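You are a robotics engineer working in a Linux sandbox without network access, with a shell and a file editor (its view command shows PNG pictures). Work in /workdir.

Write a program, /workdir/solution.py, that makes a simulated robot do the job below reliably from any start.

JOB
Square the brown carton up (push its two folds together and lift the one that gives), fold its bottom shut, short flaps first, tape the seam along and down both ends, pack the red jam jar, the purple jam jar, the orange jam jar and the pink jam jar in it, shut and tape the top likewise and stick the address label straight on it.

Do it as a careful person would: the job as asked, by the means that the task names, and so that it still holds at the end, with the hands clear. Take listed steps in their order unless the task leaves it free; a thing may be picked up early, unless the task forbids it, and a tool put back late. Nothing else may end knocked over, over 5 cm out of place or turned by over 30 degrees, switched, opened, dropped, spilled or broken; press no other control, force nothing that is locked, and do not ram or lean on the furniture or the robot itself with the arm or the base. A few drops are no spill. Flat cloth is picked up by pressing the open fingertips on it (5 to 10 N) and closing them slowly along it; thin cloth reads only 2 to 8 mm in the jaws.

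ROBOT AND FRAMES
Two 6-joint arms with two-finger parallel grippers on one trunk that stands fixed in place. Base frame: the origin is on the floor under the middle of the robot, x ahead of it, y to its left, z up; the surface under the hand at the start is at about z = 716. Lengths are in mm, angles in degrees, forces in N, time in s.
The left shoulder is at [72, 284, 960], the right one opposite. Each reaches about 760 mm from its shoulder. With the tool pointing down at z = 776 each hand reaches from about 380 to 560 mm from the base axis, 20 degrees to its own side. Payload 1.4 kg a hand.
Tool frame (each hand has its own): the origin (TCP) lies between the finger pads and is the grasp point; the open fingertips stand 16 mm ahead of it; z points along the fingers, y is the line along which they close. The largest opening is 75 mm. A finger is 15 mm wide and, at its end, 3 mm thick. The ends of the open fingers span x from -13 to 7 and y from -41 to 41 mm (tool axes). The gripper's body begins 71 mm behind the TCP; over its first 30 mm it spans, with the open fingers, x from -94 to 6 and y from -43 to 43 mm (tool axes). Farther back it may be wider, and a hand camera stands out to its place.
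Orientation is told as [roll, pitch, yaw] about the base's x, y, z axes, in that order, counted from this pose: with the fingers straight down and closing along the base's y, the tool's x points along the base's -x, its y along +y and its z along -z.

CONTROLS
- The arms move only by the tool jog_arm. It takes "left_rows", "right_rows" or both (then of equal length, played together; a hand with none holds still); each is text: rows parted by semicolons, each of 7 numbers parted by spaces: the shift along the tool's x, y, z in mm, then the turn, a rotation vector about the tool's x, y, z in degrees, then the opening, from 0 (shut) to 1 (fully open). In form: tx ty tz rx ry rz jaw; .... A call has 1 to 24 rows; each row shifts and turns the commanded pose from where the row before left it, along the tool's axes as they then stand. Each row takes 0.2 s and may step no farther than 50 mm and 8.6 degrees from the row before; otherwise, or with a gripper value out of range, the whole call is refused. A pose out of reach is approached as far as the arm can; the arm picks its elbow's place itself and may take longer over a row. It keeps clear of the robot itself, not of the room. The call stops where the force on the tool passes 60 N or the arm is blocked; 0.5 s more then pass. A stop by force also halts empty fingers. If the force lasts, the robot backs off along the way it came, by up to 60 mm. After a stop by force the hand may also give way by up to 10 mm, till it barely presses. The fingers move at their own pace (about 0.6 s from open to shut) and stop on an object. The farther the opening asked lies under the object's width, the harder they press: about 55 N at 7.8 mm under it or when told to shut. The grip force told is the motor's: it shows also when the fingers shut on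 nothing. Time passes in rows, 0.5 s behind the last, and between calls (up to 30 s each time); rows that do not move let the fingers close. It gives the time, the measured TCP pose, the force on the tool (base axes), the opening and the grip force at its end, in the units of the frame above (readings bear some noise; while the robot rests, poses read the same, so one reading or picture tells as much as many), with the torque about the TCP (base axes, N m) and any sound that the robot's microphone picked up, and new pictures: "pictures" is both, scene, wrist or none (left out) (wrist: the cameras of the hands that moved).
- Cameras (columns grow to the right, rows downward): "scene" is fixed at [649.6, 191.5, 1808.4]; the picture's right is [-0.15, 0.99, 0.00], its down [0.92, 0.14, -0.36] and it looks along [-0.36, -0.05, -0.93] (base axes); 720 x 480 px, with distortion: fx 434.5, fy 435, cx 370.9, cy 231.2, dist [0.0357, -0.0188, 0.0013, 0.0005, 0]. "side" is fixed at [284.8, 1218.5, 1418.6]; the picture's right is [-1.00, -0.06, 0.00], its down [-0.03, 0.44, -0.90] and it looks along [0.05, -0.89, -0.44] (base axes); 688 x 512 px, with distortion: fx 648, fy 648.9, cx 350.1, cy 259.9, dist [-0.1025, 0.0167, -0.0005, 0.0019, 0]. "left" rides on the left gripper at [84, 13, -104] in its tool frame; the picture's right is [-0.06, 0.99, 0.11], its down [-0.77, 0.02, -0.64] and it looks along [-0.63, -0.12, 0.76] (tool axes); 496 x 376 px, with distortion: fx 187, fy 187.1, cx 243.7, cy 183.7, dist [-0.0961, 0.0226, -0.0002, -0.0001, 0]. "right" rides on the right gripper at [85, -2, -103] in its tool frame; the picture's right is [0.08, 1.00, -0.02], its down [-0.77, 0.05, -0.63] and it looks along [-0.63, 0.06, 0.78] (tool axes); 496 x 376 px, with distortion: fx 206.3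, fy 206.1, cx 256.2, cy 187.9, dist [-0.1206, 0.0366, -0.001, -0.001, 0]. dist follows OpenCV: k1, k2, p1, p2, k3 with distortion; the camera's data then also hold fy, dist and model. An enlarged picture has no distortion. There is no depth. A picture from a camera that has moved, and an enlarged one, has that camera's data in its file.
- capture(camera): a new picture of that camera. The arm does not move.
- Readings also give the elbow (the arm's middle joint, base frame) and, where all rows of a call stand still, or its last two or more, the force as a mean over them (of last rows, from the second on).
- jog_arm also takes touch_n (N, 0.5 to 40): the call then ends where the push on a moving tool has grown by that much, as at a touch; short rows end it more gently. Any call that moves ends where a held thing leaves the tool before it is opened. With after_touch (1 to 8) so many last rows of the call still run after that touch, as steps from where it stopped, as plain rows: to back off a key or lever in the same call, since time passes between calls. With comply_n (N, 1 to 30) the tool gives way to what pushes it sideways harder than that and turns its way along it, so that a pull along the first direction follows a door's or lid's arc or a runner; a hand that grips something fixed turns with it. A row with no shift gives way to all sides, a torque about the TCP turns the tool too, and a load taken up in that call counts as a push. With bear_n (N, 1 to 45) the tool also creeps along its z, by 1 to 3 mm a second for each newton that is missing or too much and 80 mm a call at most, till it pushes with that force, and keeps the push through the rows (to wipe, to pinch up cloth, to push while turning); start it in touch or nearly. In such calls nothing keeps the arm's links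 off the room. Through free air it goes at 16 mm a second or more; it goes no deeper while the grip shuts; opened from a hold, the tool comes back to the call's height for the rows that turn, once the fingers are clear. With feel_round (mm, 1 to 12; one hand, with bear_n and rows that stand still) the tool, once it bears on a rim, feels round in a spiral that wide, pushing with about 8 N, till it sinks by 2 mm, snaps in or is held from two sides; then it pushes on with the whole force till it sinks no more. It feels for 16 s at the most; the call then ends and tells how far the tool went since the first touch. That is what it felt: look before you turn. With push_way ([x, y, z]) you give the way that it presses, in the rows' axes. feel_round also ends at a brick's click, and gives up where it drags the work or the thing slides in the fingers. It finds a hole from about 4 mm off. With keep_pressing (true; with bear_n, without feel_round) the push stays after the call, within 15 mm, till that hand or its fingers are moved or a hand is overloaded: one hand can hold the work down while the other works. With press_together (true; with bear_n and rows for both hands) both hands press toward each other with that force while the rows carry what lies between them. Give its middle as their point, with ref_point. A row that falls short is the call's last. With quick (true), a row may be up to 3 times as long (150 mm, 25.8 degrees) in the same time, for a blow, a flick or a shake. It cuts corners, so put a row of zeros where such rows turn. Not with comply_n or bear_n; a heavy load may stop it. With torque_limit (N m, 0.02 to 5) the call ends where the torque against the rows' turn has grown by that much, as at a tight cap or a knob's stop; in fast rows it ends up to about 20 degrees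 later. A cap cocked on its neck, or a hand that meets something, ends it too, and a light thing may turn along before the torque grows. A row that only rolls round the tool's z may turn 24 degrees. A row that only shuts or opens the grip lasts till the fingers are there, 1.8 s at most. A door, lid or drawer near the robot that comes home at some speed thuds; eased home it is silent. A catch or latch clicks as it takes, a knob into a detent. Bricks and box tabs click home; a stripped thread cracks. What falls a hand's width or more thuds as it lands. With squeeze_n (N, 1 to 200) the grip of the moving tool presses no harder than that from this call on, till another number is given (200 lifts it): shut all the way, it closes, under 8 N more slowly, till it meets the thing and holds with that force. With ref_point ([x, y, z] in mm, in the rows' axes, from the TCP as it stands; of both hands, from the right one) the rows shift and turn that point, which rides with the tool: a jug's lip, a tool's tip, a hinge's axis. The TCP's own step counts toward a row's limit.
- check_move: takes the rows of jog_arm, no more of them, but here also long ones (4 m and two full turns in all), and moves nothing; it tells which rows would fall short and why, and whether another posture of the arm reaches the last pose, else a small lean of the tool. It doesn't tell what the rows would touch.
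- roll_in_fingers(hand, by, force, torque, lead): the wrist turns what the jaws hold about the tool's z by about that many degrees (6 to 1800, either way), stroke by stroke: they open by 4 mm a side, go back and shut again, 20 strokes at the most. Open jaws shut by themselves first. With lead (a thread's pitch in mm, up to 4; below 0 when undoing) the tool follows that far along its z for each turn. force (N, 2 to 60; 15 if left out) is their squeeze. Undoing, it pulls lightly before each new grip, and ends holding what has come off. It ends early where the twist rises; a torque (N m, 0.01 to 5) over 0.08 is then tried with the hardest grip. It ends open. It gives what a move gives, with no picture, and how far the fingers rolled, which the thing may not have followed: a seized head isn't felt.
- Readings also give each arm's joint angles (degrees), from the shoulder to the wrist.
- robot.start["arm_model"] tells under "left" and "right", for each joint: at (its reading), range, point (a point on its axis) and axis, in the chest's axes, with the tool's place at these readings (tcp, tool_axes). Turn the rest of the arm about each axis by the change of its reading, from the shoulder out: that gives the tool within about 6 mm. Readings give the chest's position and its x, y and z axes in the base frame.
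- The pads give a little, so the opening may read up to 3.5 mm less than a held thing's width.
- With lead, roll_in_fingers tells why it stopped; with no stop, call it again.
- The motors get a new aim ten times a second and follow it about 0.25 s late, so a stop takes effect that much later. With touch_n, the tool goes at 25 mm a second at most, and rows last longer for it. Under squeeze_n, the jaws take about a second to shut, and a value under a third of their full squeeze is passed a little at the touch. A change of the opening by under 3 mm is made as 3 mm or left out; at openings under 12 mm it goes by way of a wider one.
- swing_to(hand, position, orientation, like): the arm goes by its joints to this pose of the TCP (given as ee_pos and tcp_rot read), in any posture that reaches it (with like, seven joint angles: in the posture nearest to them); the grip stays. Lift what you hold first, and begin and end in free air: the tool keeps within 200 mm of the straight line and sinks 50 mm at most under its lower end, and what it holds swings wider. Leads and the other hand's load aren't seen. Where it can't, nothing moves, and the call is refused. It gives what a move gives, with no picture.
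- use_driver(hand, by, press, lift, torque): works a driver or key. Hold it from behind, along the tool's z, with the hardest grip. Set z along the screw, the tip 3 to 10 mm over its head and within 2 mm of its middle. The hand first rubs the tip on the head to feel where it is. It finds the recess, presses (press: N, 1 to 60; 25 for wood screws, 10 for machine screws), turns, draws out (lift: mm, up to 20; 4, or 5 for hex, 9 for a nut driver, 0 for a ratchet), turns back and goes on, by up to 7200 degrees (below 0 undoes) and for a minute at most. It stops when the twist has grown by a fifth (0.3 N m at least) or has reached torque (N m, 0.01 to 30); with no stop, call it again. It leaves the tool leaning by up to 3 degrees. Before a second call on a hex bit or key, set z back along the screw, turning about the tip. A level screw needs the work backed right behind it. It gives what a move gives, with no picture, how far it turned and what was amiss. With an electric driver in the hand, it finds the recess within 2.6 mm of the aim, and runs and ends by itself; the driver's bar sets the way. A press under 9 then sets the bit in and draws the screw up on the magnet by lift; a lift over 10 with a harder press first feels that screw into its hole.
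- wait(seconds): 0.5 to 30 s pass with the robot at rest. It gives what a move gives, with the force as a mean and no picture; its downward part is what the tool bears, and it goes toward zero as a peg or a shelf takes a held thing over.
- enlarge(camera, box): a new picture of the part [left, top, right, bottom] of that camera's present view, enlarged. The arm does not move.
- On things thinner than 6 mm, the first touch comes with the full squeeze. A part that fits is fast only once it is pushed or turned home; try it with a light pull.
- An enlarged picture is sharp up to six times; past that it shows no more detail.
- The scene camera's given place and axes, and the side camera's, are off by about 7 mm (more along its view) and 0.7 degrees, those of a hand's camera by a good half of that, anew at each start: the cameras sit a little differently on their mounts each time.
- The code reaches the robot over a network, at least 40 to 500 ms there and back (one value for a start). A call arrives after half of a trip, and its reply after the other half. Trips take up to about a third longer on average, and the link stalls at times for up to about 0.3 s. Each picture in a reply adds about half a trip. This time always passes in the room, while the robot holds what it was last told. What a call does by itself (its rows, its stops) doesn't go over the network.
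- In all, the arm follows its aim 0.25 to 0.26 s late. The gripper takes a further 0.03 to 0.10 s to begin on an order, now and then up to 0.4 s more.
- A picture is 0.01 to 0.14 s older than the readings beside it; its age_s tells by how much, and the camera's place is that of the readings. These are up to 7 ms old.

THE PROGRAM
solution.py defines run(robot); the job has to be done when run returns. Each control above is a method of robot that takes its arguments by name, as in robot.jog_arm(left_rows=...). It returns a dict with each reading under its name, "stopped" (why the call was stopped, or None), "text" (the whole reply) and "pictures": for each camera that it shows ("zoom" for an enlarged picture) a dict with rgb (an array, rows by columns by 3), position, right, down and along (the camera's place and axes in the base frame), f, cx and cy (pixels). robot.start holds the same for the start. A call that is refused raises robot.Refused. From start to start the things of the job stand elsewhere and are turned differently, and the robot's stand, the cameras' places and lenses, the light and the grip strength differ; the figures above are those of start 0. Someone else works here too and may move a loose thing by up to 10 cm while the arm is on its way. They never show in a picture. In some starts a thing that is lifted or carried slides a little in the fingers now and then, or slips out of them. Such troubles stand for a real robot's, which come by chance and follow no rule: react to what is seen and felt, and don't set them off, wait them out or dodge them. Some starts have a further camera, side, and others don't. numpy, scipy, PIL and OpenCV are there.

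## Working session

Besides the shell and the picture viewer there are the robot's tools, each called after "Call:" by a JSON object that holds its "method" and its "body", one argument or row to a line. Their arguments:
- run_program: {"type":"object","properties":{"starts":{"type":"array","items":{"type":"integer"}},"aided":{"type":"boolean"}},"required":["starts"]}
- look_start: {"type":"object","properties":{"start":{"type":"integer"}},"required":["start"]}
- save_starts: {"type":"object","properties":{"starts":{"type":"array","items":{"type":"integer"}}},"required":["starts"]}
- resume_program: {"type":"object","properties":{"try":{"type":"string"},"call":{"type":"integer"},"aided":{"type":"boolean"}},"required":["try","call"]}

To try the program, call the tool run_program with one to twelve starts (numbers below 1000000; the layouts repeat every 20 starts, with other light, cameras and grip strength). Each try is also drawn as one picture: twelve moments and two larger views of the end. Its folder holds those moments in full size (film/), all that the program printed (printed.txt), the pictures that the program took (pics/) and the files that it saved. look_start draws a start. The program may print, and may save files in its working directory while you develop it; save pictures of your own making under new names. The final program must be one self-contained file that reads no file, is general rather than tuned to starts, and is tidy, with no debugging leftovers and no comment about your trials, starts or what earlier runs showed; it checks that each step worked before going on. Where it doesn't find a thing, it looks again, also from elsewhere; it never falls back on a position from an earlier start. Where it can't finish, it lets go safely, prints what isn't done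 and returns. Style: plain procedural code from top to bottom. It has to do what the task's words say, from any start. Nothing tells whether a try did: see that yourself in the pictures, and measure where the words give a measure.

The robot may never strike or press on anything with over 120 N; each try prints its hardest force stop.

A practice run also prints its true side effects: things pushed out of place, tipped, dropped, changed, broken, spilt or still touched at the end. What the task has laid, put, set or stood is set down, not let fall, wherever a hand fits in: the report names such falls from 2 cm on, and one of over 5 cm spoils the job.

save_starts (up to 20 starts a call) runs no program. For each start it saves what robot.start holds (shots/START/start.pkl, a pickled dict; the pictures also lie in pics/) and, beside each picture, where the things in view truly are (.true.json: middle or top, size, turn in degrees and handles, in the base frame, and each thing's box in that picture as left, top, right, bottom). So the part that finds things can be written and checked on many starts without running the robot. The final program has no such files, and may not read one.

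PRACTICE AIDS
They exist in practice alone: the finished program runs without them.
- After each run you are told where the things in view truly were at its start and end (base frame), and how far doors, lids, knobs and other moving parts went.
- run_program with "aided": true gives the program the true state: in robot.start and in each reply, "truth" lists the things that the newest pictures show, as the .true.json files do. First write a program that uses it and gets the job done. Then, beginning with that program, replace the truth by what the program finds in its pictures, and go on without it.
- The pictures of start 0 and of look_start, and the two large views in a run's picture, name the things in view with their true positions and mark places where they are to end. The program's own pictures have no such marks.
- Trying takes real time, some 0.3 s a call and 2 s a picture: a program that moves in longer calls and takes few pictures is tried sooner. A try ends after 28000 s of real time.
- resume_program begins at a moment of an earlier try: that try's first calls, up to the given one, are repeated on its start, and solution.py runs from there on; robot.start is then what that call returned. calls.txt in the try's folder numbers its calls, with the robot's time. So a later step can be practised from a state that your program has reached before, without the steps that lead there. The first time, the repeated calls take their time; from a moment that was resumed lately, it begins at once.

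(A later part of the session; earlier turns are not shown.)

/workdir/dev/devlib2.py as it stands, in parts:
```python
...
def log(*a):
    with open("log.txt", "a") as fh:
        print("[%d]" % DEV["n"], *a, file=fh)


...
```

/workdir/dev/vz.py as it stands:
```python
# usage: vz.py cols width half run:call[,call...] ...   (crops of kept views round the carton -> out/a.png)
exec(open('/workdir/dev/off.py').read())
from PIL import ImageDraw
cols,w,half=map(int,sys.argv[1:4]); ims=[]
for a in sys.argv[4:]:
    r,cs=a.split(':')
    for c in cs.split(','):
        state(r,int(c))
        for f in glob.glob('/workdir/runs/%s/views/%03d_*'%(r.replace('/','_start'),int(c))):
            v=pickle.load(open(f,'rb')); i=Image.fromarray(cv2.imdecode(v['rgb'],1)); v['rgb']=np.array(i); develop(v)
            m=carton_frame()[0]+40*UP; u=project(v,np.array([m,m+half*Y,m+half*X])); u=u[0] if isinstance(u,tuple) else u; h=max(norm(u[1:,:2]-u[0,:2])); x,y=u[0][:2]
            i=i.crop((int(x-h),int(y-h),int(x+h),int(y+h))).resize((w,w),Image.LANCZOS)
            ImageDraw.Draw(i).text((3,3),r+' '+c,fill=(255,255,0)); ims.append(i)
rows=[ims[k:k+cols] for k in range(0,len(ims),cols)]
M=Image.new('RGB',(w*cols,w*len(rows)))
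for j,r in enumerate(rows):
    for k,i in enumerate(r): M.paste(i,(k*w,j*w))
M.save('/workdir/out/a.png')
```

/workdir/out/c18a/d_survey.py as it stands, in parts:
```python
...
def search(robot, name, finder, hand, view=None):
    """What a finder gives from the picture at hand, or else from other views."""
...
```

```bash
cd /workdir && python3 - <<'E'
import glob,re
for d in sorted(glob.glob('runs/09[0-9]_start*')+glob.glob('runs/100_start*')):
    try: L=open(d+'/log.txt').read().split('\n')
    except: continue
    i=[k for k,l in enumerate(L) if '===== 7 ' in l]
    j=[k for k,l in enumerate(L) if '===== 11 ' in l]
    if not i or not j: continue
    sees=[l for l in L[i[0]-1:j[0]+6] if ' see ' in l]
    P=[tuple(map(int,re.search(r'see \d \((-?\d+),(-?\d+)',l).groups())) for l in sees]
    fl=re.search(r'\)\((.*?)\)',sees[0]).group(1)
    mv=max(((p[0]-P[0][0])**2+(p[1]-P[0][1])**2)**.5 for p in P)
    a=list(map(int,fl.split(',')))
    if max(a)>3 or mv>6: print(d[5:],fl,round(mv))
E
cat src/b_motion.py
```

```text
090_start43 1,1,3,1 6
090_start57 1,0,1,1 12
090_start60 -0,0,2,1 12
091_start41 0,-0,3,2 6
091_start47 -0,1,3,-2 7
091_start57 1,-1,0,1 9
092_start66 1,-0,1,-2 9
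092_start77 2,0,0,0 9
092_start78 0,1,2,-1 21
093_start64 1,-0,2,1 6
093_start67 7,-0,0,-1 2
093_start93 1,-1,2,2 7
098_start86 1,-1,2,2 10
098_start98 1,-1,2,0 23
099_start108 1,-1,0,1 6
099_start109 1,1,1,1 9
099_start111 1,-0,2,2 7
100_start114 -0,0,-1,0 6
100_start116 -8,0,10,2 7
100_start118 1,1,1,-0 7
100_start119 14,0,0,-1 77


def pose(hand):
    return forward(hand, posture(hand))


def fingertip(hand, at=FINGERTIP):
    p, R = pose(hand)
    return p + R @ at


def opening(hand):
    return S["reading"][hand + "_finger_gap"]


def felt(hand, at=FINGERTIP):
    """The force with which a point of the tool pushes, from how far the joints give."""
    q = posture(hand)
    return np.linalg.lstsq(jacobian(hand, q, at) / SPRINGS[:, None], np.radians(S["aim"][hand][:6] - q), rcond=None)[0]


# ---------------------------------------------------------------- moving

def strides(hand, track, step, degrees):
    """How many rows each piece of a track of joint angles needs."""
    p, R = forward(hand, track[:, :6])
    turned = np.degrees(np.arccos(np.clip(((R[1:] * R[:-1]).sum(axis=(1, 2)) - 1) / 2, -1, 1)))
    return np.maximum(norm(np.diff(p, axis=0)) / step, turned / degrees)


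def between(track, places):
    return np.column_stack([np.interp(places, range(len(track)), column) for column in track.T])


def allowance(hand, q):
    """What to add to true joint angles to have the motors' aims."""
    return give(hand, q, *S["load"][hand][1:]) - misread(hand, q)


def in_rows(tracks):
    """Tracks cut into steps that fit a row, each with the motors' aims put before it."""
    full = {}
    for hand, track in tracks.items():
        track = np.vstack([S["aim"][hand], track])
        motors = np.clip(track[:, :6] + allowance(hand, track[:, :6]), LOWEST, HIGHEST)
        full[hand] = np.column_stack([np.vstack([S["sent"][hand], motors[1:]]), track])
    counts = np.ceil(np.max([strides(hand, track, 48, 8.3) for hand, track in full.items()], axis=0) + 1e-6)
    places = np.concatenate([i + np.arange(1, n + 1) / n for i, n in enumerate(counts)])
    check_tracks(full)  #DEV
    return {hand: between(track, places) for hand, track in full.items()}


def play(robot, tracks, or_less=False):
    """Plays tracks of true joint angles and openings. It goes on past a few rows that fall only a little short."""
    shortfall = 0.0
    while min(map(len, tracks.values())):
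        tracks = in_rows(tracks)
        done, stop, missed = send(robot, {hand: np.array_split(track, math.ceil(len(track) / 24))[0] for hand, track in tracks.items()})
        shortfall += missed
        if shortfall > 40 and not or_less:
            raise Trouble(stop)
        if shortfall > 40:
            return
        tracks = {hand: track[done:, 6:] for hand, track in tracks.items()}


def send(robot, tracks):
    """Makes one call and keeps count of where the motors were sent. Tells how many rows ran, what stopped them, and how badly."""
    rows = {}
    for hand, track in tracks.items():
        p, R = forward(hand, np.vstack([S["sent"][hand], track[:, :6]]))
        steps = [(*(p[i + 1] - p[i]) @ R[i], *rotvec(R[i].T @ R[i + 1]), jaw) for i, jaw in enumerate(track[:, 12])]
        rows[hand + "_rows"] = ";".join(" ".join("%.4f" % number for number in step) for step in steps)
    S["reading"] = reply = robot.jog_arm(**rows)
    S["heard"] += re.findall(r"\w+", reply.get("heard") or "")
    short = {hand: reply[key] for hand in HANDS for key in reply if key.startswith(hand + " hand out of reach")}
    stop, missed = reply["stopped"] or " ".join(short.values()), math.inf if reply["stopped"] else 4.0 * len(short)
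    row = re.search(r"row (\d+)", stop)
    for hand, track in tracks.items():
        track = track[:max(int(row.group(1)), 1)] if row else track
        (a, b), (A, B) = forward(hand, np.vstack([S["sent"][hand], track[:, :6]])[-2:])
        S["sent"][hand], S["aim"][hand] = np.split(track[-1], [6])
        missing = re.search(r"short by ([\d.]+) mm and ([\d.]+)", short.get(hand, ""))
        if missing:
            length, angle = map(float, missing.groups())
            S["sent"][hand] = joints(hand, b + unit(a - b) * length, B @ turn(rotvec(B.T @ A), angle))
            missed += length + angle
        if "measured one" in stop:
            S["sent"][hand] = motor_angles(hand)
        S["unsure"][hand] += 1
        if missing or reply["stopped"]:
            S["unsure"][hand] = math.inf
            take_aim(hand, track[-1, 12])
    after_call(reply)  #DEV
    return len(track), stop, missed


def take_aim(hand, jaw):
    """Goes on from where the motors were last sent."""
    S["aim"][hand] = np.r_[S["sent"][hand] - allowance(hand, S["sent"][hand]), jaw]


def renew_aim(robot, hand):
    """Tells an arm in free air its whole pose, since after many calls or a stop the count of its steps is no longer exact."""
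    (origin, tilt), (p, R) = S["base"][hand], forward(hand, S["sent"][hand])
    orientation = Rotation.from_matrix(tilt.T @ R @ DOWN_POSE).as_euler("xyz", degrees=True)
    was = [fingertip(one) for one in (hand, other(hand))]  #DEV
    try:
        S["reading"] = robot.swing_to(hand=hand, position=(BASE[hand] + (p - origin) @ tilt).tolist(), orientation=orientation.tolist(),
                                      like=S["reading"][hand + "_joint angles"])
        log("   renew", hand[0], S["unsure"][hand], *[fm(fingertip(one) - p, 1) for one, p in zip((hand, other(hand)), was)])  #DEV
        S["unsure"][hand] = 0
    except robot.Refused as refusal:
        print("The %s arm keeps its count for now: %s" % (hand, refusal))


def named(left, right):
    return {hand: part for hand, part in zip(HANDS, (left, right)) if part is not None}


def off_beam(hand, q, jaw):
    return box_gap(balls(hand, np.array([q, q + allowance(hand, q)]), jaw or 0.0), *beam(hand)).min(axis=0) / 2 - 1


def arms_gap(postures):
    """The room between the arms as their control reckons it; it lets the hands themselves come close."""
    one, two = (balls(hand, q + allowance(hand, q), jaw) - (*S["base"][hand][0] - BASE[hand], 0) for hand, q, jaw in postures)
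    return np.minimum(balls_gap(one[..., ARM, :], two[..., LIMB, :]), balls_gap(one[..., LIMB, :], two[..., ARM, :]))


def off_arm(hand, q, jaw, beside):
    return arms_gap([(hand, q, jaw or 0.0), (other(hand), beside[:6], beside[6])]) / 2 - 7


def leaned_off(R, wanted):
    """Tool axes near R at which nothing that is wanted is below zero."""
    nudges = np.array([about(k, angle) for k, angle in ((0, 0.1), (1, 0.1), (2, 0.1), (2, 0))])
    for _ in range(40):
        lack = (np.minimum(wanted(nudges @ R), 0) ** 2).sum(axis=1)
        if lack[3] < 0.5:
            break
        R = turn(lack[3] - lack[:3], 1.0) @ R
    leaned(DEV["hand"], _)  #DEV
    return R


def state_of(hand, way, beside=None):
    """Joint angles and opening for a waypoint (position, axes, opening); an opening of None stays as it is.
    The tool leans about its fingertips where it has to, to keep off the beam and off the other arm in a given state."""
    jaw = S["aim"][hand][6] if way[2] is None else way[2]

    def solved(R):
        return np.clip(joints(hand, way[0] + (way[1] - R) @ FINGERTIP, R), LOWEST - 4, HIGHEST + 4)

    def wanted(R):
        q = solved(R)
        apart = [] if beside is None or hand in S["taken"] else [off_arm(hand, q, jaw, beside)]
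        return np.column_stack([off_beam(hand, q, jaw), *apart])

    DEV["hand"] = hand  #DEV
    return np.r_[solved(leaned_off(way[1], wanted)), jaw]


def move(robot, left=None, right=None, step=15.0, degrees=6.0, or_less=False):
    """Moves the hands together along straight lines through their waypoints."""
    ways = {hand: way if isinstance(way, list) else [way] for hand, way in named(left, right).items()}
    states, starts, tracks = dict(S["aim"]), dict(S["aim"]), {hand: [] for hand in ways}
    for i in range(max(map(len, ways.values()))):
        pairs = {}
        for hand, way in ways.items():
            p, R, jaw = way[min(i, len(way) - 1)]
            pairs[hand] = np.array([starts[hand], state_of(hand, (p, R, starts[hand][6] if jaw is None else jaw))])
            starts[hand] = pairs[hand][1]
        n = math.ceil(max(strides(hand, pair, step, degrees)[0] for hand, pair in pairs.items()) + 1e-6)
        for k, (hand, pair) in itertools.product(np.arange(1, n + 1) / n, pairs.items()):
            (a, b), (A, B) = forward(hand, pair[:, :6])
            states[hand] = state_of(hand, (a + (b - a) * k, A @ from_rotvec(rotvec(A.T @ B) * k), pair[1, 6]), states[other(hand)])
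            tracks[hand].append(states[hand])
    play(robot, tracks, or_less)


def grip(robot, left=None, right=None):
    play(robot, {hand: [np.r_[S["aim"][hand][:6], jaw]] for hand, jaw in named(left, right).items()})


def beam(hand):
    """A box round the robot's beam, both where it is and where an arm's control takes it to be."""
    shift = S["base"][hand][0] - BASE[hand] if hand else 0 * X
    return BEAM[0] + shift / 2, np.eye(3), BEAM[1] + np.abs(shift) / 2


def from_beam(hand):
    """The shift that takes a hand well away from the beam."""
    return max(35 - box_gap(balls(hand, posture(hand)), *beam(hand)), 0) * X


def room(spheres, hand=None, but=()):
    """The distances from balls to the table, the robot's beam and each known thing."""
    boxes = [beam(hand)] + [box for name, parts in S["things"].items() if name not in but for box in parts]
    return np.array([(spheres[..., 2] - spheres[..., 3]).min(axis=-1) - S["table"]] + [box_gap(spheres, *box) for box in boxes])


def stays_clear(gaps, spheres, distance=22):
    """Whether a way keeps a good distance from everything, except near ends that lie closer."""
    gone = np.r_[0, np.cumsum(norm(np.diff(spheres[..., :3], axis=0)).max(axis=1))]
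    asked = np.minimum(np.minimum(gaps[..., :1] + gone / 8, gaps[..., -1:] + (gone[-1] - gone) / 8) - 3, distance)
    return (gaps >= asked).all()


def route(hand, start, goal, beside=None, distance=22):
    """Postures between which the arm can swing freely from start to goal, or None."""
    jaw = max(start[6], goal[6])

    def gaps(spheres):
        return room(spheres, hand) if beside is None else np.vstack([room(spheres, hand), balls_gap(spheres, beside) - 15])

    def free(a, b):
        spheres = balls(hand, np.linspace(a, b, 3 + int(np.abs(b - a).max() / 2))[:, :6], jaw)
        return stays_clear(gaps(spheres), spheres, distance)

    if free(start, goal):
        return np.array([start, goal])
    chance = np.random.default_rng(0)
    nodes = start + (goal - start) * chance.uniform(-0.3, 1.3, (500, 1)).clip(0, 1)
    nodes[:, :6] += chance.normal(size=(500, 6)) * chance.uniform(3, 35, (500, 1))
    p, R = forward(hand, np.array([start, goal])[:, :6])
    nodes[:8, :6] = np.vstack([joints(hand, p + UP * rise, R) for rise in (40, 80, 130, 200)])
    nodes[8:10, :6] = [(end[0], 10, 70, 60, 90, end[5]) for end in (start, goal)]
    kept = (margin(nodes[:, :6]) > 5) & (gaps(balls(hand, nodes[:, :6], jaw)).min(axis=0) > distance)
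    nodes, plain = np.vstack([start, goal, nodes[kept][:200]]), 2 + kept[:10].sum()
    length = norm((nodes[:, None] - nodes)[..., :6] * vec(1.5, 1.5, 1.2, 1, 1, 0.7)) + 10
    length[:plain, :plain] *= 0.6
    cost, paths, offers = {0: 0.0}, {0: [0]}, np.full(length.shape, np.inf)
    offers[0, 2:] = (length[0] + 1.5 * length[1])[2:]
    for _ in range(1200):
        i, j = np.unravel_index(offers.argmin(), offers.shape)
        if np.isinf(offers[i, j]):
            break
        offers[i, j] = np.inf
        if free(nodes[i], nodes[j]):
            cost[j], paths[j] = cost[i] + length[i, j], paths[i] + [j]
            if free(nodes[j], goal):
                return nodes[paths[j] + [1]]
            offers[j] = cost[j] + length[j] + 1.5 * length[1]
            offers[:, [1, *paths]] = np.inf
    return route(hand, start, goal, beside, distance - 12) if distance > 0 else None


def follow(robot, routes, step):
    """Plays routes of equal length at an even pace."""
    spent = np.r_[0, np.cumsum(np.max([strides(h, r, step, 7.5) for h, r in routes.items()], axis=0) + 1e-6)]
    places = np.interp(np.linspace(0, spent[-1], 1 + math.ceil(spent[-1]))[1:], spent, range(len(spent)))
    play(robot, {hand: between(track, places) for hand, track in routes.items()})
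    for hand in routes:
        if S["unsure"][hand] > 15:
            renew_aim(robot, hand)


def evenly(postures):
    gone = np.r_[0, np.cumsum(norm(np.diff(postures, axis=0)) + 1e-6)]
    return between(postures, np.interp(np.linspace(0, gone[-1], 120), gone, range(len(gone))))


def swing(robot, left=None, right=None, step=42.0):
    """Takes the hands through free air to a waypoint each, round all known things and each other."""
    goals = {hand: state_of(hand, way) for hand, way in named(left, right).items()}
    if len(goals) == 2:
        routes = {hand: route(hand, S["aim"][hand], goal) for hand, goal in goals.items()}
        if all(found is not None for found in routes.values()):
            routes = {hand: evenly(found) for hand, found in routes.items()}
            spheres = [balls(hand, track[:, :6], track[:, 6].max()) for hand, track in routes.items()]
            if stays_clear(balls_gap(*spheres) - 15, np.concatenate(spheres, axis=1)):
                return follow(robot, routes, step)
    for order in itertools.permutations(goals):
        states, routes = dict(S["aim"]), {}
        for hand in order:
            still = states[other(hand)]
            routes[hand] = route(hand, states[hand], goals[hand], balls(other(hand), still[:6], still[6]))
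            states[hand] = goals[hand]
        if all(found is not None for found in routes.values()):
            for hand in order:
                follow(robot, {hand: evenly(routes[hand])}, step)
            return
    raise Trouble("no free way for the arm")


SPARE = vec(5, 5, 14, 6, 12, 4)


def slack(q):
    """For each joint, the degrees left to its limits beyond what is kept spare."""
    return np.minimum(q - LOWEST - SPARE, HIGHEST - q - SPARE.clip(0, 8))


def tip(hand, point, R, jaw=None, push=0 * UP, at=FINGERTIP):
    """A waypoint that puts a point of the hand at a place, pushing with a force.
    The tool leans off R if the reach or the beam needs it; a hand that carries something also leans away from the other arm."""
    def postures(R):
        q = joints(hand, point - R @ at, R)
        return q, q + give(hand, q, push, at)

    def wanted(R):
        q, asked = postures(R)
        apart = [off_arm(hand, asked, jaw, S["aim"][other(hand)]) - 2.5] if hand in S["taken"] else []
        return np.column_stack([slack(q), margin(asked + allowance(hand, asked)) - 2, off_beam(hand, asked, jaw) - 2, *apart])

    DEV["hand"] = hand  #DEV
    return (*forward(hand, postures(leaned_off(R, wanted))[1]), jaw)


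def outward(hand, point):
    """Tool axes that lean away from the arm's base, the more the farther off a point is."""
    way = (point - BASE[hand]) * (1, 1, 0)
    return lean(way, np.interp(norm(way), (400, 600), (0, 30)), -way)


def aside(hand, jaw=None):
    """A waypoint beside the robot, out of the cameras' way."""
    return (*forward(hand, vec(80 if hand == "left" else -80, 0, 90, 65, 90, 0)), jaw)


def wake(robot):
    S.update(reading=robot.start, heard=[], things={}, table=718.0, failures=0, aim={}, taken={}, unsure=dict.fromkeys(HANDS, 0))
    S["base"] = {hand: (BASE[hand], np.eye(3)) for hand in HANDS}
    S["offsets"] = {hand: np.zeros(6) for hand in HANDS}
    S["mount"] = {camera: np.zeros(6) for camera in (*HANDS, "scene")}
    S["load"] = {hand: EMPTY for hand in HANDS}
    S["sent"] = {hand: motor_angles(hand) for hand in HANDS}
    S["tint"] = {}
    for hand in HANDS:
        take_aim(hand, min(opening(hand) / 75, 1.0))
```

```bash
cd /workdir && cat src/e_plan.py; dev/l 100 60 119 | sed -n '1,45p' | cut -c1-160
```

```text
# ---------------------------------------------------------------- holds, and places that leave room for them

def hold(hand, point, R, jaw=0.0, push=0 * UP, at=FINGERTIP):
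    """What a hand is to do, told in the axes of the thing that it works on."""
    return hand, point, R, jaw, push, at


def shifted(holds, by, back=0.0):
    """Holds moved aside and drawn back along the fingers, without their push."""
    return [hold(hand, point + by - back * R[:, 2], R, jaw, at=at) for hand, point, R, jaw, _, at in holds]


def opposed(left, right, squeeze):
    """Two holds that also squeeze along the level line between them."""
    line = unit((right[1] - left[1]) * (1, 1, 0)) * squeeze
    return [(*one[:4], one[4] + side * line, one[5]) for one, side in ((left, 1), (right, -1))]


ROOM = (0 * X, np.eye(3))


def moved(frame, holds):
    """Holds on a thing, told in the axes in which its frame is."""
    origin, A = frame
    return [(hand, origin + A @ point, A @ R, jaw, A @ push, at) for hand, point, R, jaw, push, at in holds]


def waypoints(frame, holds):
    ways = {}
    for one in moved(frame, holds):
        ways.setdefault(one[0], []).append(tip(*one))
    return ways


def reach(robot, frame, holds, **options):
    """Swings the hands to a hold each."""
    swing(robot, **{hand: way[0] for hand, way in waypoints(frame, holds).items()}, **options)


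def work(robot, frame, *stages, step=12.0, **options):
    """Moves the hands through their holds, stage by stage."""
    move(robot, **waypoints(frame, sum(stages, [])), step=step, **options)


def lag_of(frame, one):
    """How far a hand has yet to go to a hold."""
    return one[1] - (fingertip(one[0], one[5]) - frame[0]) @ frame[1]


def home_in(robot, frame, holds, touch=0 * X, step=8.0, **options):
    """Moves a hand through holds and on, till it has made up its lag behind the last one.
    Gives the frame, moved to where the hand met the thing in the direction of a touch."""
    hand, point, R, jaw, push, at = holds[-1]
    work(robot, frame, holds, step=step, **options)
    lead = 0 * X
    for _ in range(4):
        lag = lag_of(frame, holds[-1])
        met = touch * (lag @ touch)
        log("   lag", fm(lag))  #DEV
        if norm(lag) > 45:
            break
        if norm(lag - met) < 6:
            return frame[0] - frame[1] @ met, frame[1]
        lead = lead + 0.8 * (lag - met)
        work(robot, frame, [hold(hand, point + lead, R, jaw, push, at)], step=step)
    if norm(lag - met) > 15:
        raise Trouble("the hand is held back")
    return frame[0] - frame[1] @ met, frame[1]


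def approach(robot, frame, holds, locate):
    """Brings the hands near a thing and looks again from there, till it has stayed where it was. Gives its frame."""
    for _ in range(4):
        reach(robot, frame, holds)
        before, frame = frame, locate(robot)
        if norm(frame[0] - before[0]) < 10 and norm(rotvec(before[1].T @ frame[1])) < 6:
            reach(robot, frame, holds)
            return frame
    raise Trouble("the thing does not stay in its place")


def take_up(frame, holds, spheres, weight=0.0, middle=FINGERTIP):
    """Notes what a hand has taken with a hold: its balls and middle in the tool's axes, and where it can be put back."""
    hand = holds[0][0]
    S["load"][hand], S["taken"][hand] = (spheres, weight * UP, middle), moved(frame, holds)


def let_loose(hand):
    S["load"][hand] = EMPTY
    S["taken"].pop(hand, None)


def sweep(first, last, step=8):
    return np.linspace(first, last, 2 + int(abs(last - first) / step))


def grid(*ranges):
    return np.stack(np.meshgrid(*ranges, indexing="ij"), axis=-1).reshape(-1, len(ranges)).astype(float)


def placed(places, local):
    """Balls given in a thing's own axes, for each x, y and yaw of it on the table."""
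    return carried(places * (1, 1, 0) + UP * S["table"], about(2, places[..., 2]), local)


def best_place(places, bulk, stages, but=(), cost=0.0, leeway=15):
    """The place of a thing that leaves most room round its bulk and for the hands at the stages of a step, and that room.
    Degrees to a joint's limit count like millimetres. Hands that may lean have some leeway at the beam."""
    A, spheres = about(2, places[:, 2]), placed(places, bulk)

    def postures(hand, point, R, jaw, push, at):
        q = joints(hand, places * (1, 1, 0) + UP * S["table"] + A @ (point - R @ at), A @ R)
        return hand, q, q + give(hand, q, push * UP, at), jaw

    stages = [[postures(*one) for one in stage] for stage in stages]
    least = np.vstack([room(spheres, None, but)[1:], (on_map(S["on table"], spheres) + 6 * bulk[:, 2]).min(axis=1),
                       *[slack(q).min(axis=1) + 20 for stage in stages for _, _, q, _ in stage]]).min(axis=0).clip(None, 30)
    checked = np.zeros(len(places), bool)
    while not checked[best := (least - cost).argmax()]:
        some = np.argsort(np.where(checked, np.inf, cost - least))[:60]
        checked[some] = True
        for stage in stages:
            arms, asked = [balls(hand, q[some], jaw) for hand, q, _, jaw in stage], [(hand, q[some], jaw) for hand, _, q, jaw in stage]
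            gaps = [room(arm, None, but)[2:] for arm in arms] + [box_gap(balls(*one), *beam(one[0])) + leeway for one in asked]
            gaps += [balls_gap(*arms) + 14, arms_gap(asked)] if len(arms) == 2 else []
            least[some] = np.vstack([least[some], *gaps]).min(axis=0)
    return places[best], least[best]


def ease(holds, but=("carton",)):
    """The least room that holds, told in the room's axes, leave the hands."""
    arms = [(hand, joints(hand, point - R @ at, R), jaw) for hand, point, R, jaw, _, at in holds]
    return min(min(slack(q).min() + 20, room(balls(hand, q, jaw), hand, but)[1:].min() + 10) for hand, q, jaw in arms)


def easiest(options, stages_of, enough=25):
    """The first option whose stages leave the hands enough room, or else most."""
    return max(options, key=lambda option: min(ease(sum(stages_of(option), [])), enough))
== 119
[61] gun (483.4,372.9,-6.5) 0.80 0.90 0.17
[62] label (450.3,555.1,-1.2) 0.92 1.00
[62] tray (0.93,452.00,-240.00,27.00,196.00)
[63] spot (450,30,32) 30
[63] park (296,452,88) 27
[63] ===== 1 lay the tape gun ready 165
[68] gun (483.4,372.9,-6.5) 0.80 0.90 0.17
[72] @ taken g21.8 []
[77] @ laid g59.8 []
[77] ===== 2 square the carton up 208
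[78] see 1 (443,153,725) y-85 sk2 (0,0,5,0)(0,0,1,0) (1.00) sd0.7 
[78] flat goal (520,190,-90) 18
[78] y -50.0 18.0 [20, 26, 31]
[80] see 1 (443,153,725) y-85 sk2 (0,0,6,0)(0,0,1,0) (1.00) sd0.8 
[83] see 1 (517,187,725) y-92 sk2 (0,0,8,0)(0,0,1,0) (1.00) sd0.8 
[83] y 25.0 18.0 [34, 31, 27]
[85] see 1 (518,187,725) y-92 sk2 (0,0,7,1)(0,0,2,0) (1.00) sd0.7 
[88] see 1 (520,199,725) y-89 sk2 (0,0,7,1)(0,0,2,0) (1.00) sd0.7 
[91] see 1 (520,199,725) y-89 sk2 (0,0,7,1)(0,0,2,0) (0.99) sd1.0 
[95] @ lifted L(554,126,14) F(0,-1,-21) g0 R(487,35,101) F(6,1,1) g75
[97] see 1 (522,197,725) y-86 sk2 (0,0,-34,1)(0,0,2,0) (0.98) sd1.2 
[101] see 1 (522,197,725) y-86 sk2 (0,0,-33,1)(0,0,3,0) (0.99) sd0.8 
[103] @ pinned L(403,111,-4) F(4,0,-24) g0 R(438,-70,6) F(0,3,-4) g0
[105] @ opened L(405,122,-4) F(3,-1,-25) g0 R(431,76,149) F(-1,2,0) g0
[108] see 1 (522,211,725) y-85 sk27 (0,0,-33,0)(0,1,2,1) (1.00,1.00,1.00,1.00,0.61) sd0.8 
[111] see 1 (522,211,725) y-85 sk27 (0,1,-33,0)(0,1,2,1) (0.97) sd0.8 
[113]    ~lean r 21
[115] @ over L(403,177,-5) F(1,0,-23) g0 R(505,204,98) F(2,8,-7) g0
[116]    ~lean r 20
[120] see 1 (523,225,725) y-80 sk91 (0,1,-31,0)(0,1,2,1) (1.00,0.21,0.22,0.31,1.00) sd0.8 
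[120] ===== 3 stand the carton up 442
[120] pinch right 52 20 25
[125] see 1 (523,225,725) y-80 sk91 (0,0,-31,0)(0,1,2,1) (1.00) sd0.8 
[128] @ pinched L(145,627,303) F(0,0,0) g0 R(449,109,84) F(1,0,-1) g3
[130] @ stood L(145,627,303) F(0,0,0) g0 R(357,-10,222) F(0,1,-1) g3
[132] ===== 4 shut and tape the bottom 491
[138] see 3 (410,123,847) y37 sk105 (0,0,0,0)(0,0,-31,0) (0.79,0.79) sd0.5 
[142] see 3 (411,123,847) y37 sk105 (0,0,0,0)(0,1,-30,-3) (0.70,0.70) sd0.6 
[145] @ both L(521,116,217) F(0,0,0) g3 R(360,-12,216) F(0,0,0) g3
[145]    ~lean r 9
[146] @ trued L(535,86,218) F(0,-1,0) g3 R(364,-25,218) F(0,0,0) g3
[147]    ~lean r 9
[152] see 3 (408,97,847) y31 sk89 (0,0,0,0)(0,1,-31,-1) (0.89) sd0.5 
[156] see 3 (408,96,847) y31 sk89 (0,0,0,0)(0,-3,-32,-1) (0.79,0.79) sd0.5 
```

```bash
cd /workdir && dev/ver 100 110 112 113 114 115 116 117 118 120 131 140 119
```

```text
(no output)
```

View /workdir/out/a.png

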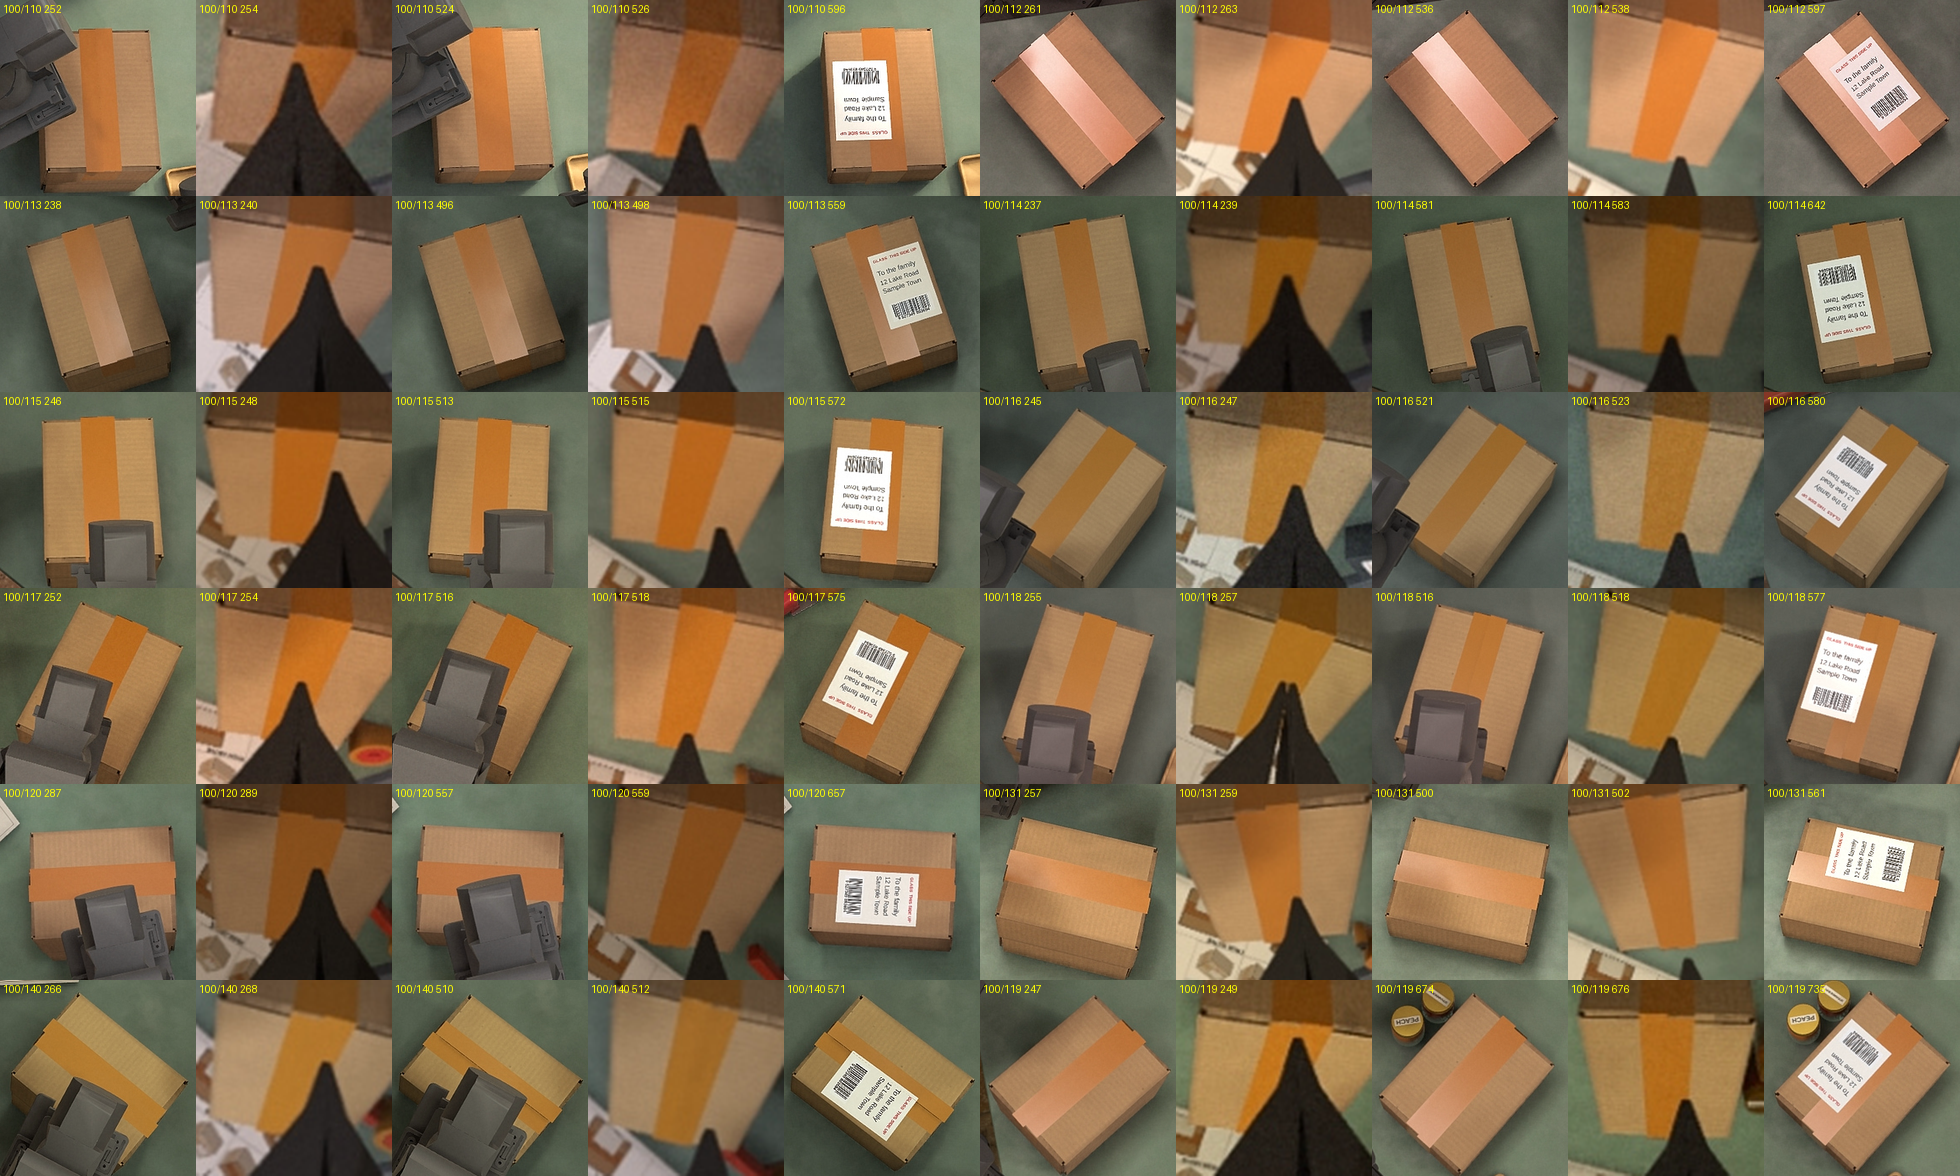

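```bash
cd /workdir && python3 dev/vz.py 4 480 140 100/140:266,510,571 100/114:581; ls runs/100_start140/film; dev/f 100 114 1 42 22
```

```text
00_0s.png
01_71s.png
02_121s.png
03_223s.png
04_483s.png
05_577s.png
06_776s.png
07_937s.png
08_1148s.png
09_1298s.png
10_1307s.png
11_1395s.png
[413] fold 60 F4.1 lag -2 F(3,0,-5) F(-2,0,-6)
[414] fold 92 F3.8 lag 0 F(1,0,-5) F(0,0,-6)
[418] @ near L(504,25,157) F(0,0,1) g75 R(370,-89,84) F(1,1,-8) g42
[419] fold 24 F4.5 lag 1 F(-4,0,-1) F(2,1,-5)
[420] fold 42 F4.6 lag -2 F(-4,0,-2) F(2,1,-5)
[421] fold 60 F4.4 lag 3 F(-2,0,-3) F(0,0,-5)
[422] fold 90 F4.9 lag 2 F(-1,0,-5) F(-1,0,-5)
[423] see 1 (402,42,766) y34 sk91 (-1,88,-1,90) (0.99) 
[423] off -6
[424] @ short L(445,-13,96) F(-1,0,-5) g75 R(349,-103,195) F(0,0,0) g42
[426] see 2 (405,42,766) y33 sk91 (-1,88,0,90) (0.86) 
[433] @ bent L(444,-13,96) F(-1,0,-5) g75 R(373,-123,167) F(1,0,-1) g38
[434] see 1 (403,43,766) y34 sk91 (0,88,20,90) (0.98) 
[439] fold 66 F6.8 lag -4 F(1,2,-7) F(0,0,-5)
[442] @ out L(379,79,211) F(0,0,1) g0 R(460,-48,105) F(0,3,-13) g0
[442] flat (2,4,-2)
[444] see 2 (404,43,766) y33 t89 r0 sk91 (1,90,90,90) (0.94) 
[448] fold 24 F7.8 lag -4 F(0,-6,-3) F(1,8,-15)
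[449] fold 42 F7.4 lag -2 F(0,-5,-5) F(1,6,-14)
[450] fold 60 F7.2 lag -2 F(0,-2,-5) F(1,4,-14)
[451] fold 88 F6.9 lag 0 F(0,1,-6) F(0,1,-14)
[454] see 1 (402,42,766) y34 sk92 (90,90,90,90) (1.00) 
[456] seam -3 -1
[457] @ held L(397,47,172) F(0,1,0) g0 R(459,1,105) F(1,1,-16) g0
[458] see 1 (402,42,766) y34 sk92 (90,90,90,90) (1.00) 
[463] gun (359.1,433.5,-44.6) 0.83 0.91 0.13
[467] @ taken
[472] >> heard: rip, snap, rip
[472] @ press roller (-116,3,6) F (4,0,0) R (20,11,55)
[473] >> heard: snap, rip, rip
[474] >> heard: rip, rip
[475] @ half roller (-42,0,62) F (1,0,-7) R (20,11,52)
[478] >> heard: rip, rip, rip, rip
[479] >> heard: rip
[481] >> heard: rip
[481] @ wall roller (116,2,39) F (-5,-1,0) R (4,-49,52)
[483] >> heard: rip
[484] >> heard: snap, rip, snap
[484] @ cut roller (115,5,1) F (-5,-1,0) R (4,-49,52)
[493] @ laid g59.8 ['rip', 'snap', 'rip', 'snap']
[499] see 3 (403,41,765) y34 t91 r0 sk92 (54,90,57,90) (0.81,0.86) 
[499] TROUBLE the flaps are not shut shut_and_tape:2272
[507] see 3 (402,42,765) y34 sk93 (54,90,60,90) (0.79,0.58,0.77,0.58) 
[510] see 3 (403,41,765) y34 sk93 (54,90,61,90) (0.79,0.65,0.66,0.69,0.78,0.64,0.65,0.57,0.67,0.66,0.72,0.63,0.61,0.70,0.69,0.77,0.65,0.65,0.66,0.77,0
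[513] see 3 (403,41,765) y34 sk93 (54,90,61,90) (0.80,0.67,0.69,0.74,0.80,0.73,0.65,0.64,0.68,0.73,0.74,0.63,0.65,0.68,0.74,0.71,0.62,0.63,0.67,0.71,0
[516] see 3 (403,41,764) y34 sk93 (54,90,61,90) (0.80,0.69,0.67,0.70,0.78,0.69,0.66,0.57,0.66,0.68,0.75,0.66,0.63,0.67,0.74,0.80,0.69,0.66,0.66,0.78,0
[520] see 3 (403,41,764) y34 sk93 (54,90,61,90) (0.80) 
[524] see 3 (404,43,765) y33 t89 r0 sk92 (56,90,61,90) (0.75,0.74) 
[526] flat (10,7,-2)
[528] see 2 (404,43,766) y33 t89 r0 sk92 (56,90,90,90) (0.91) 
[531] fold 88 F4.0 lag -6 F(0,-1,-4) F(3,3,-16)
[534] see 1 (403,43,766) y34 sk92 (90,90,90,90) (0.92) 
[536] seam 7 -1
[539] seam -2 -1
[540] @ held L(398,46,171) F(0,1,1) g0 R(458,0,104) F(1,1,-17) g0
[541] see 1 (403,42,766) y34 sk92 (90,90,90,90) (0.97) 
[547] gun (356.8,434.2,-44.5) 0.83 0.91 0.12
[551] @ taken
[556] >> heard: rip
[556] @ press roller (-116,2,7) F (4,0,0) R (18,11,55)
[557] >> heard: rip
[558] >> heard: rip, rip
```

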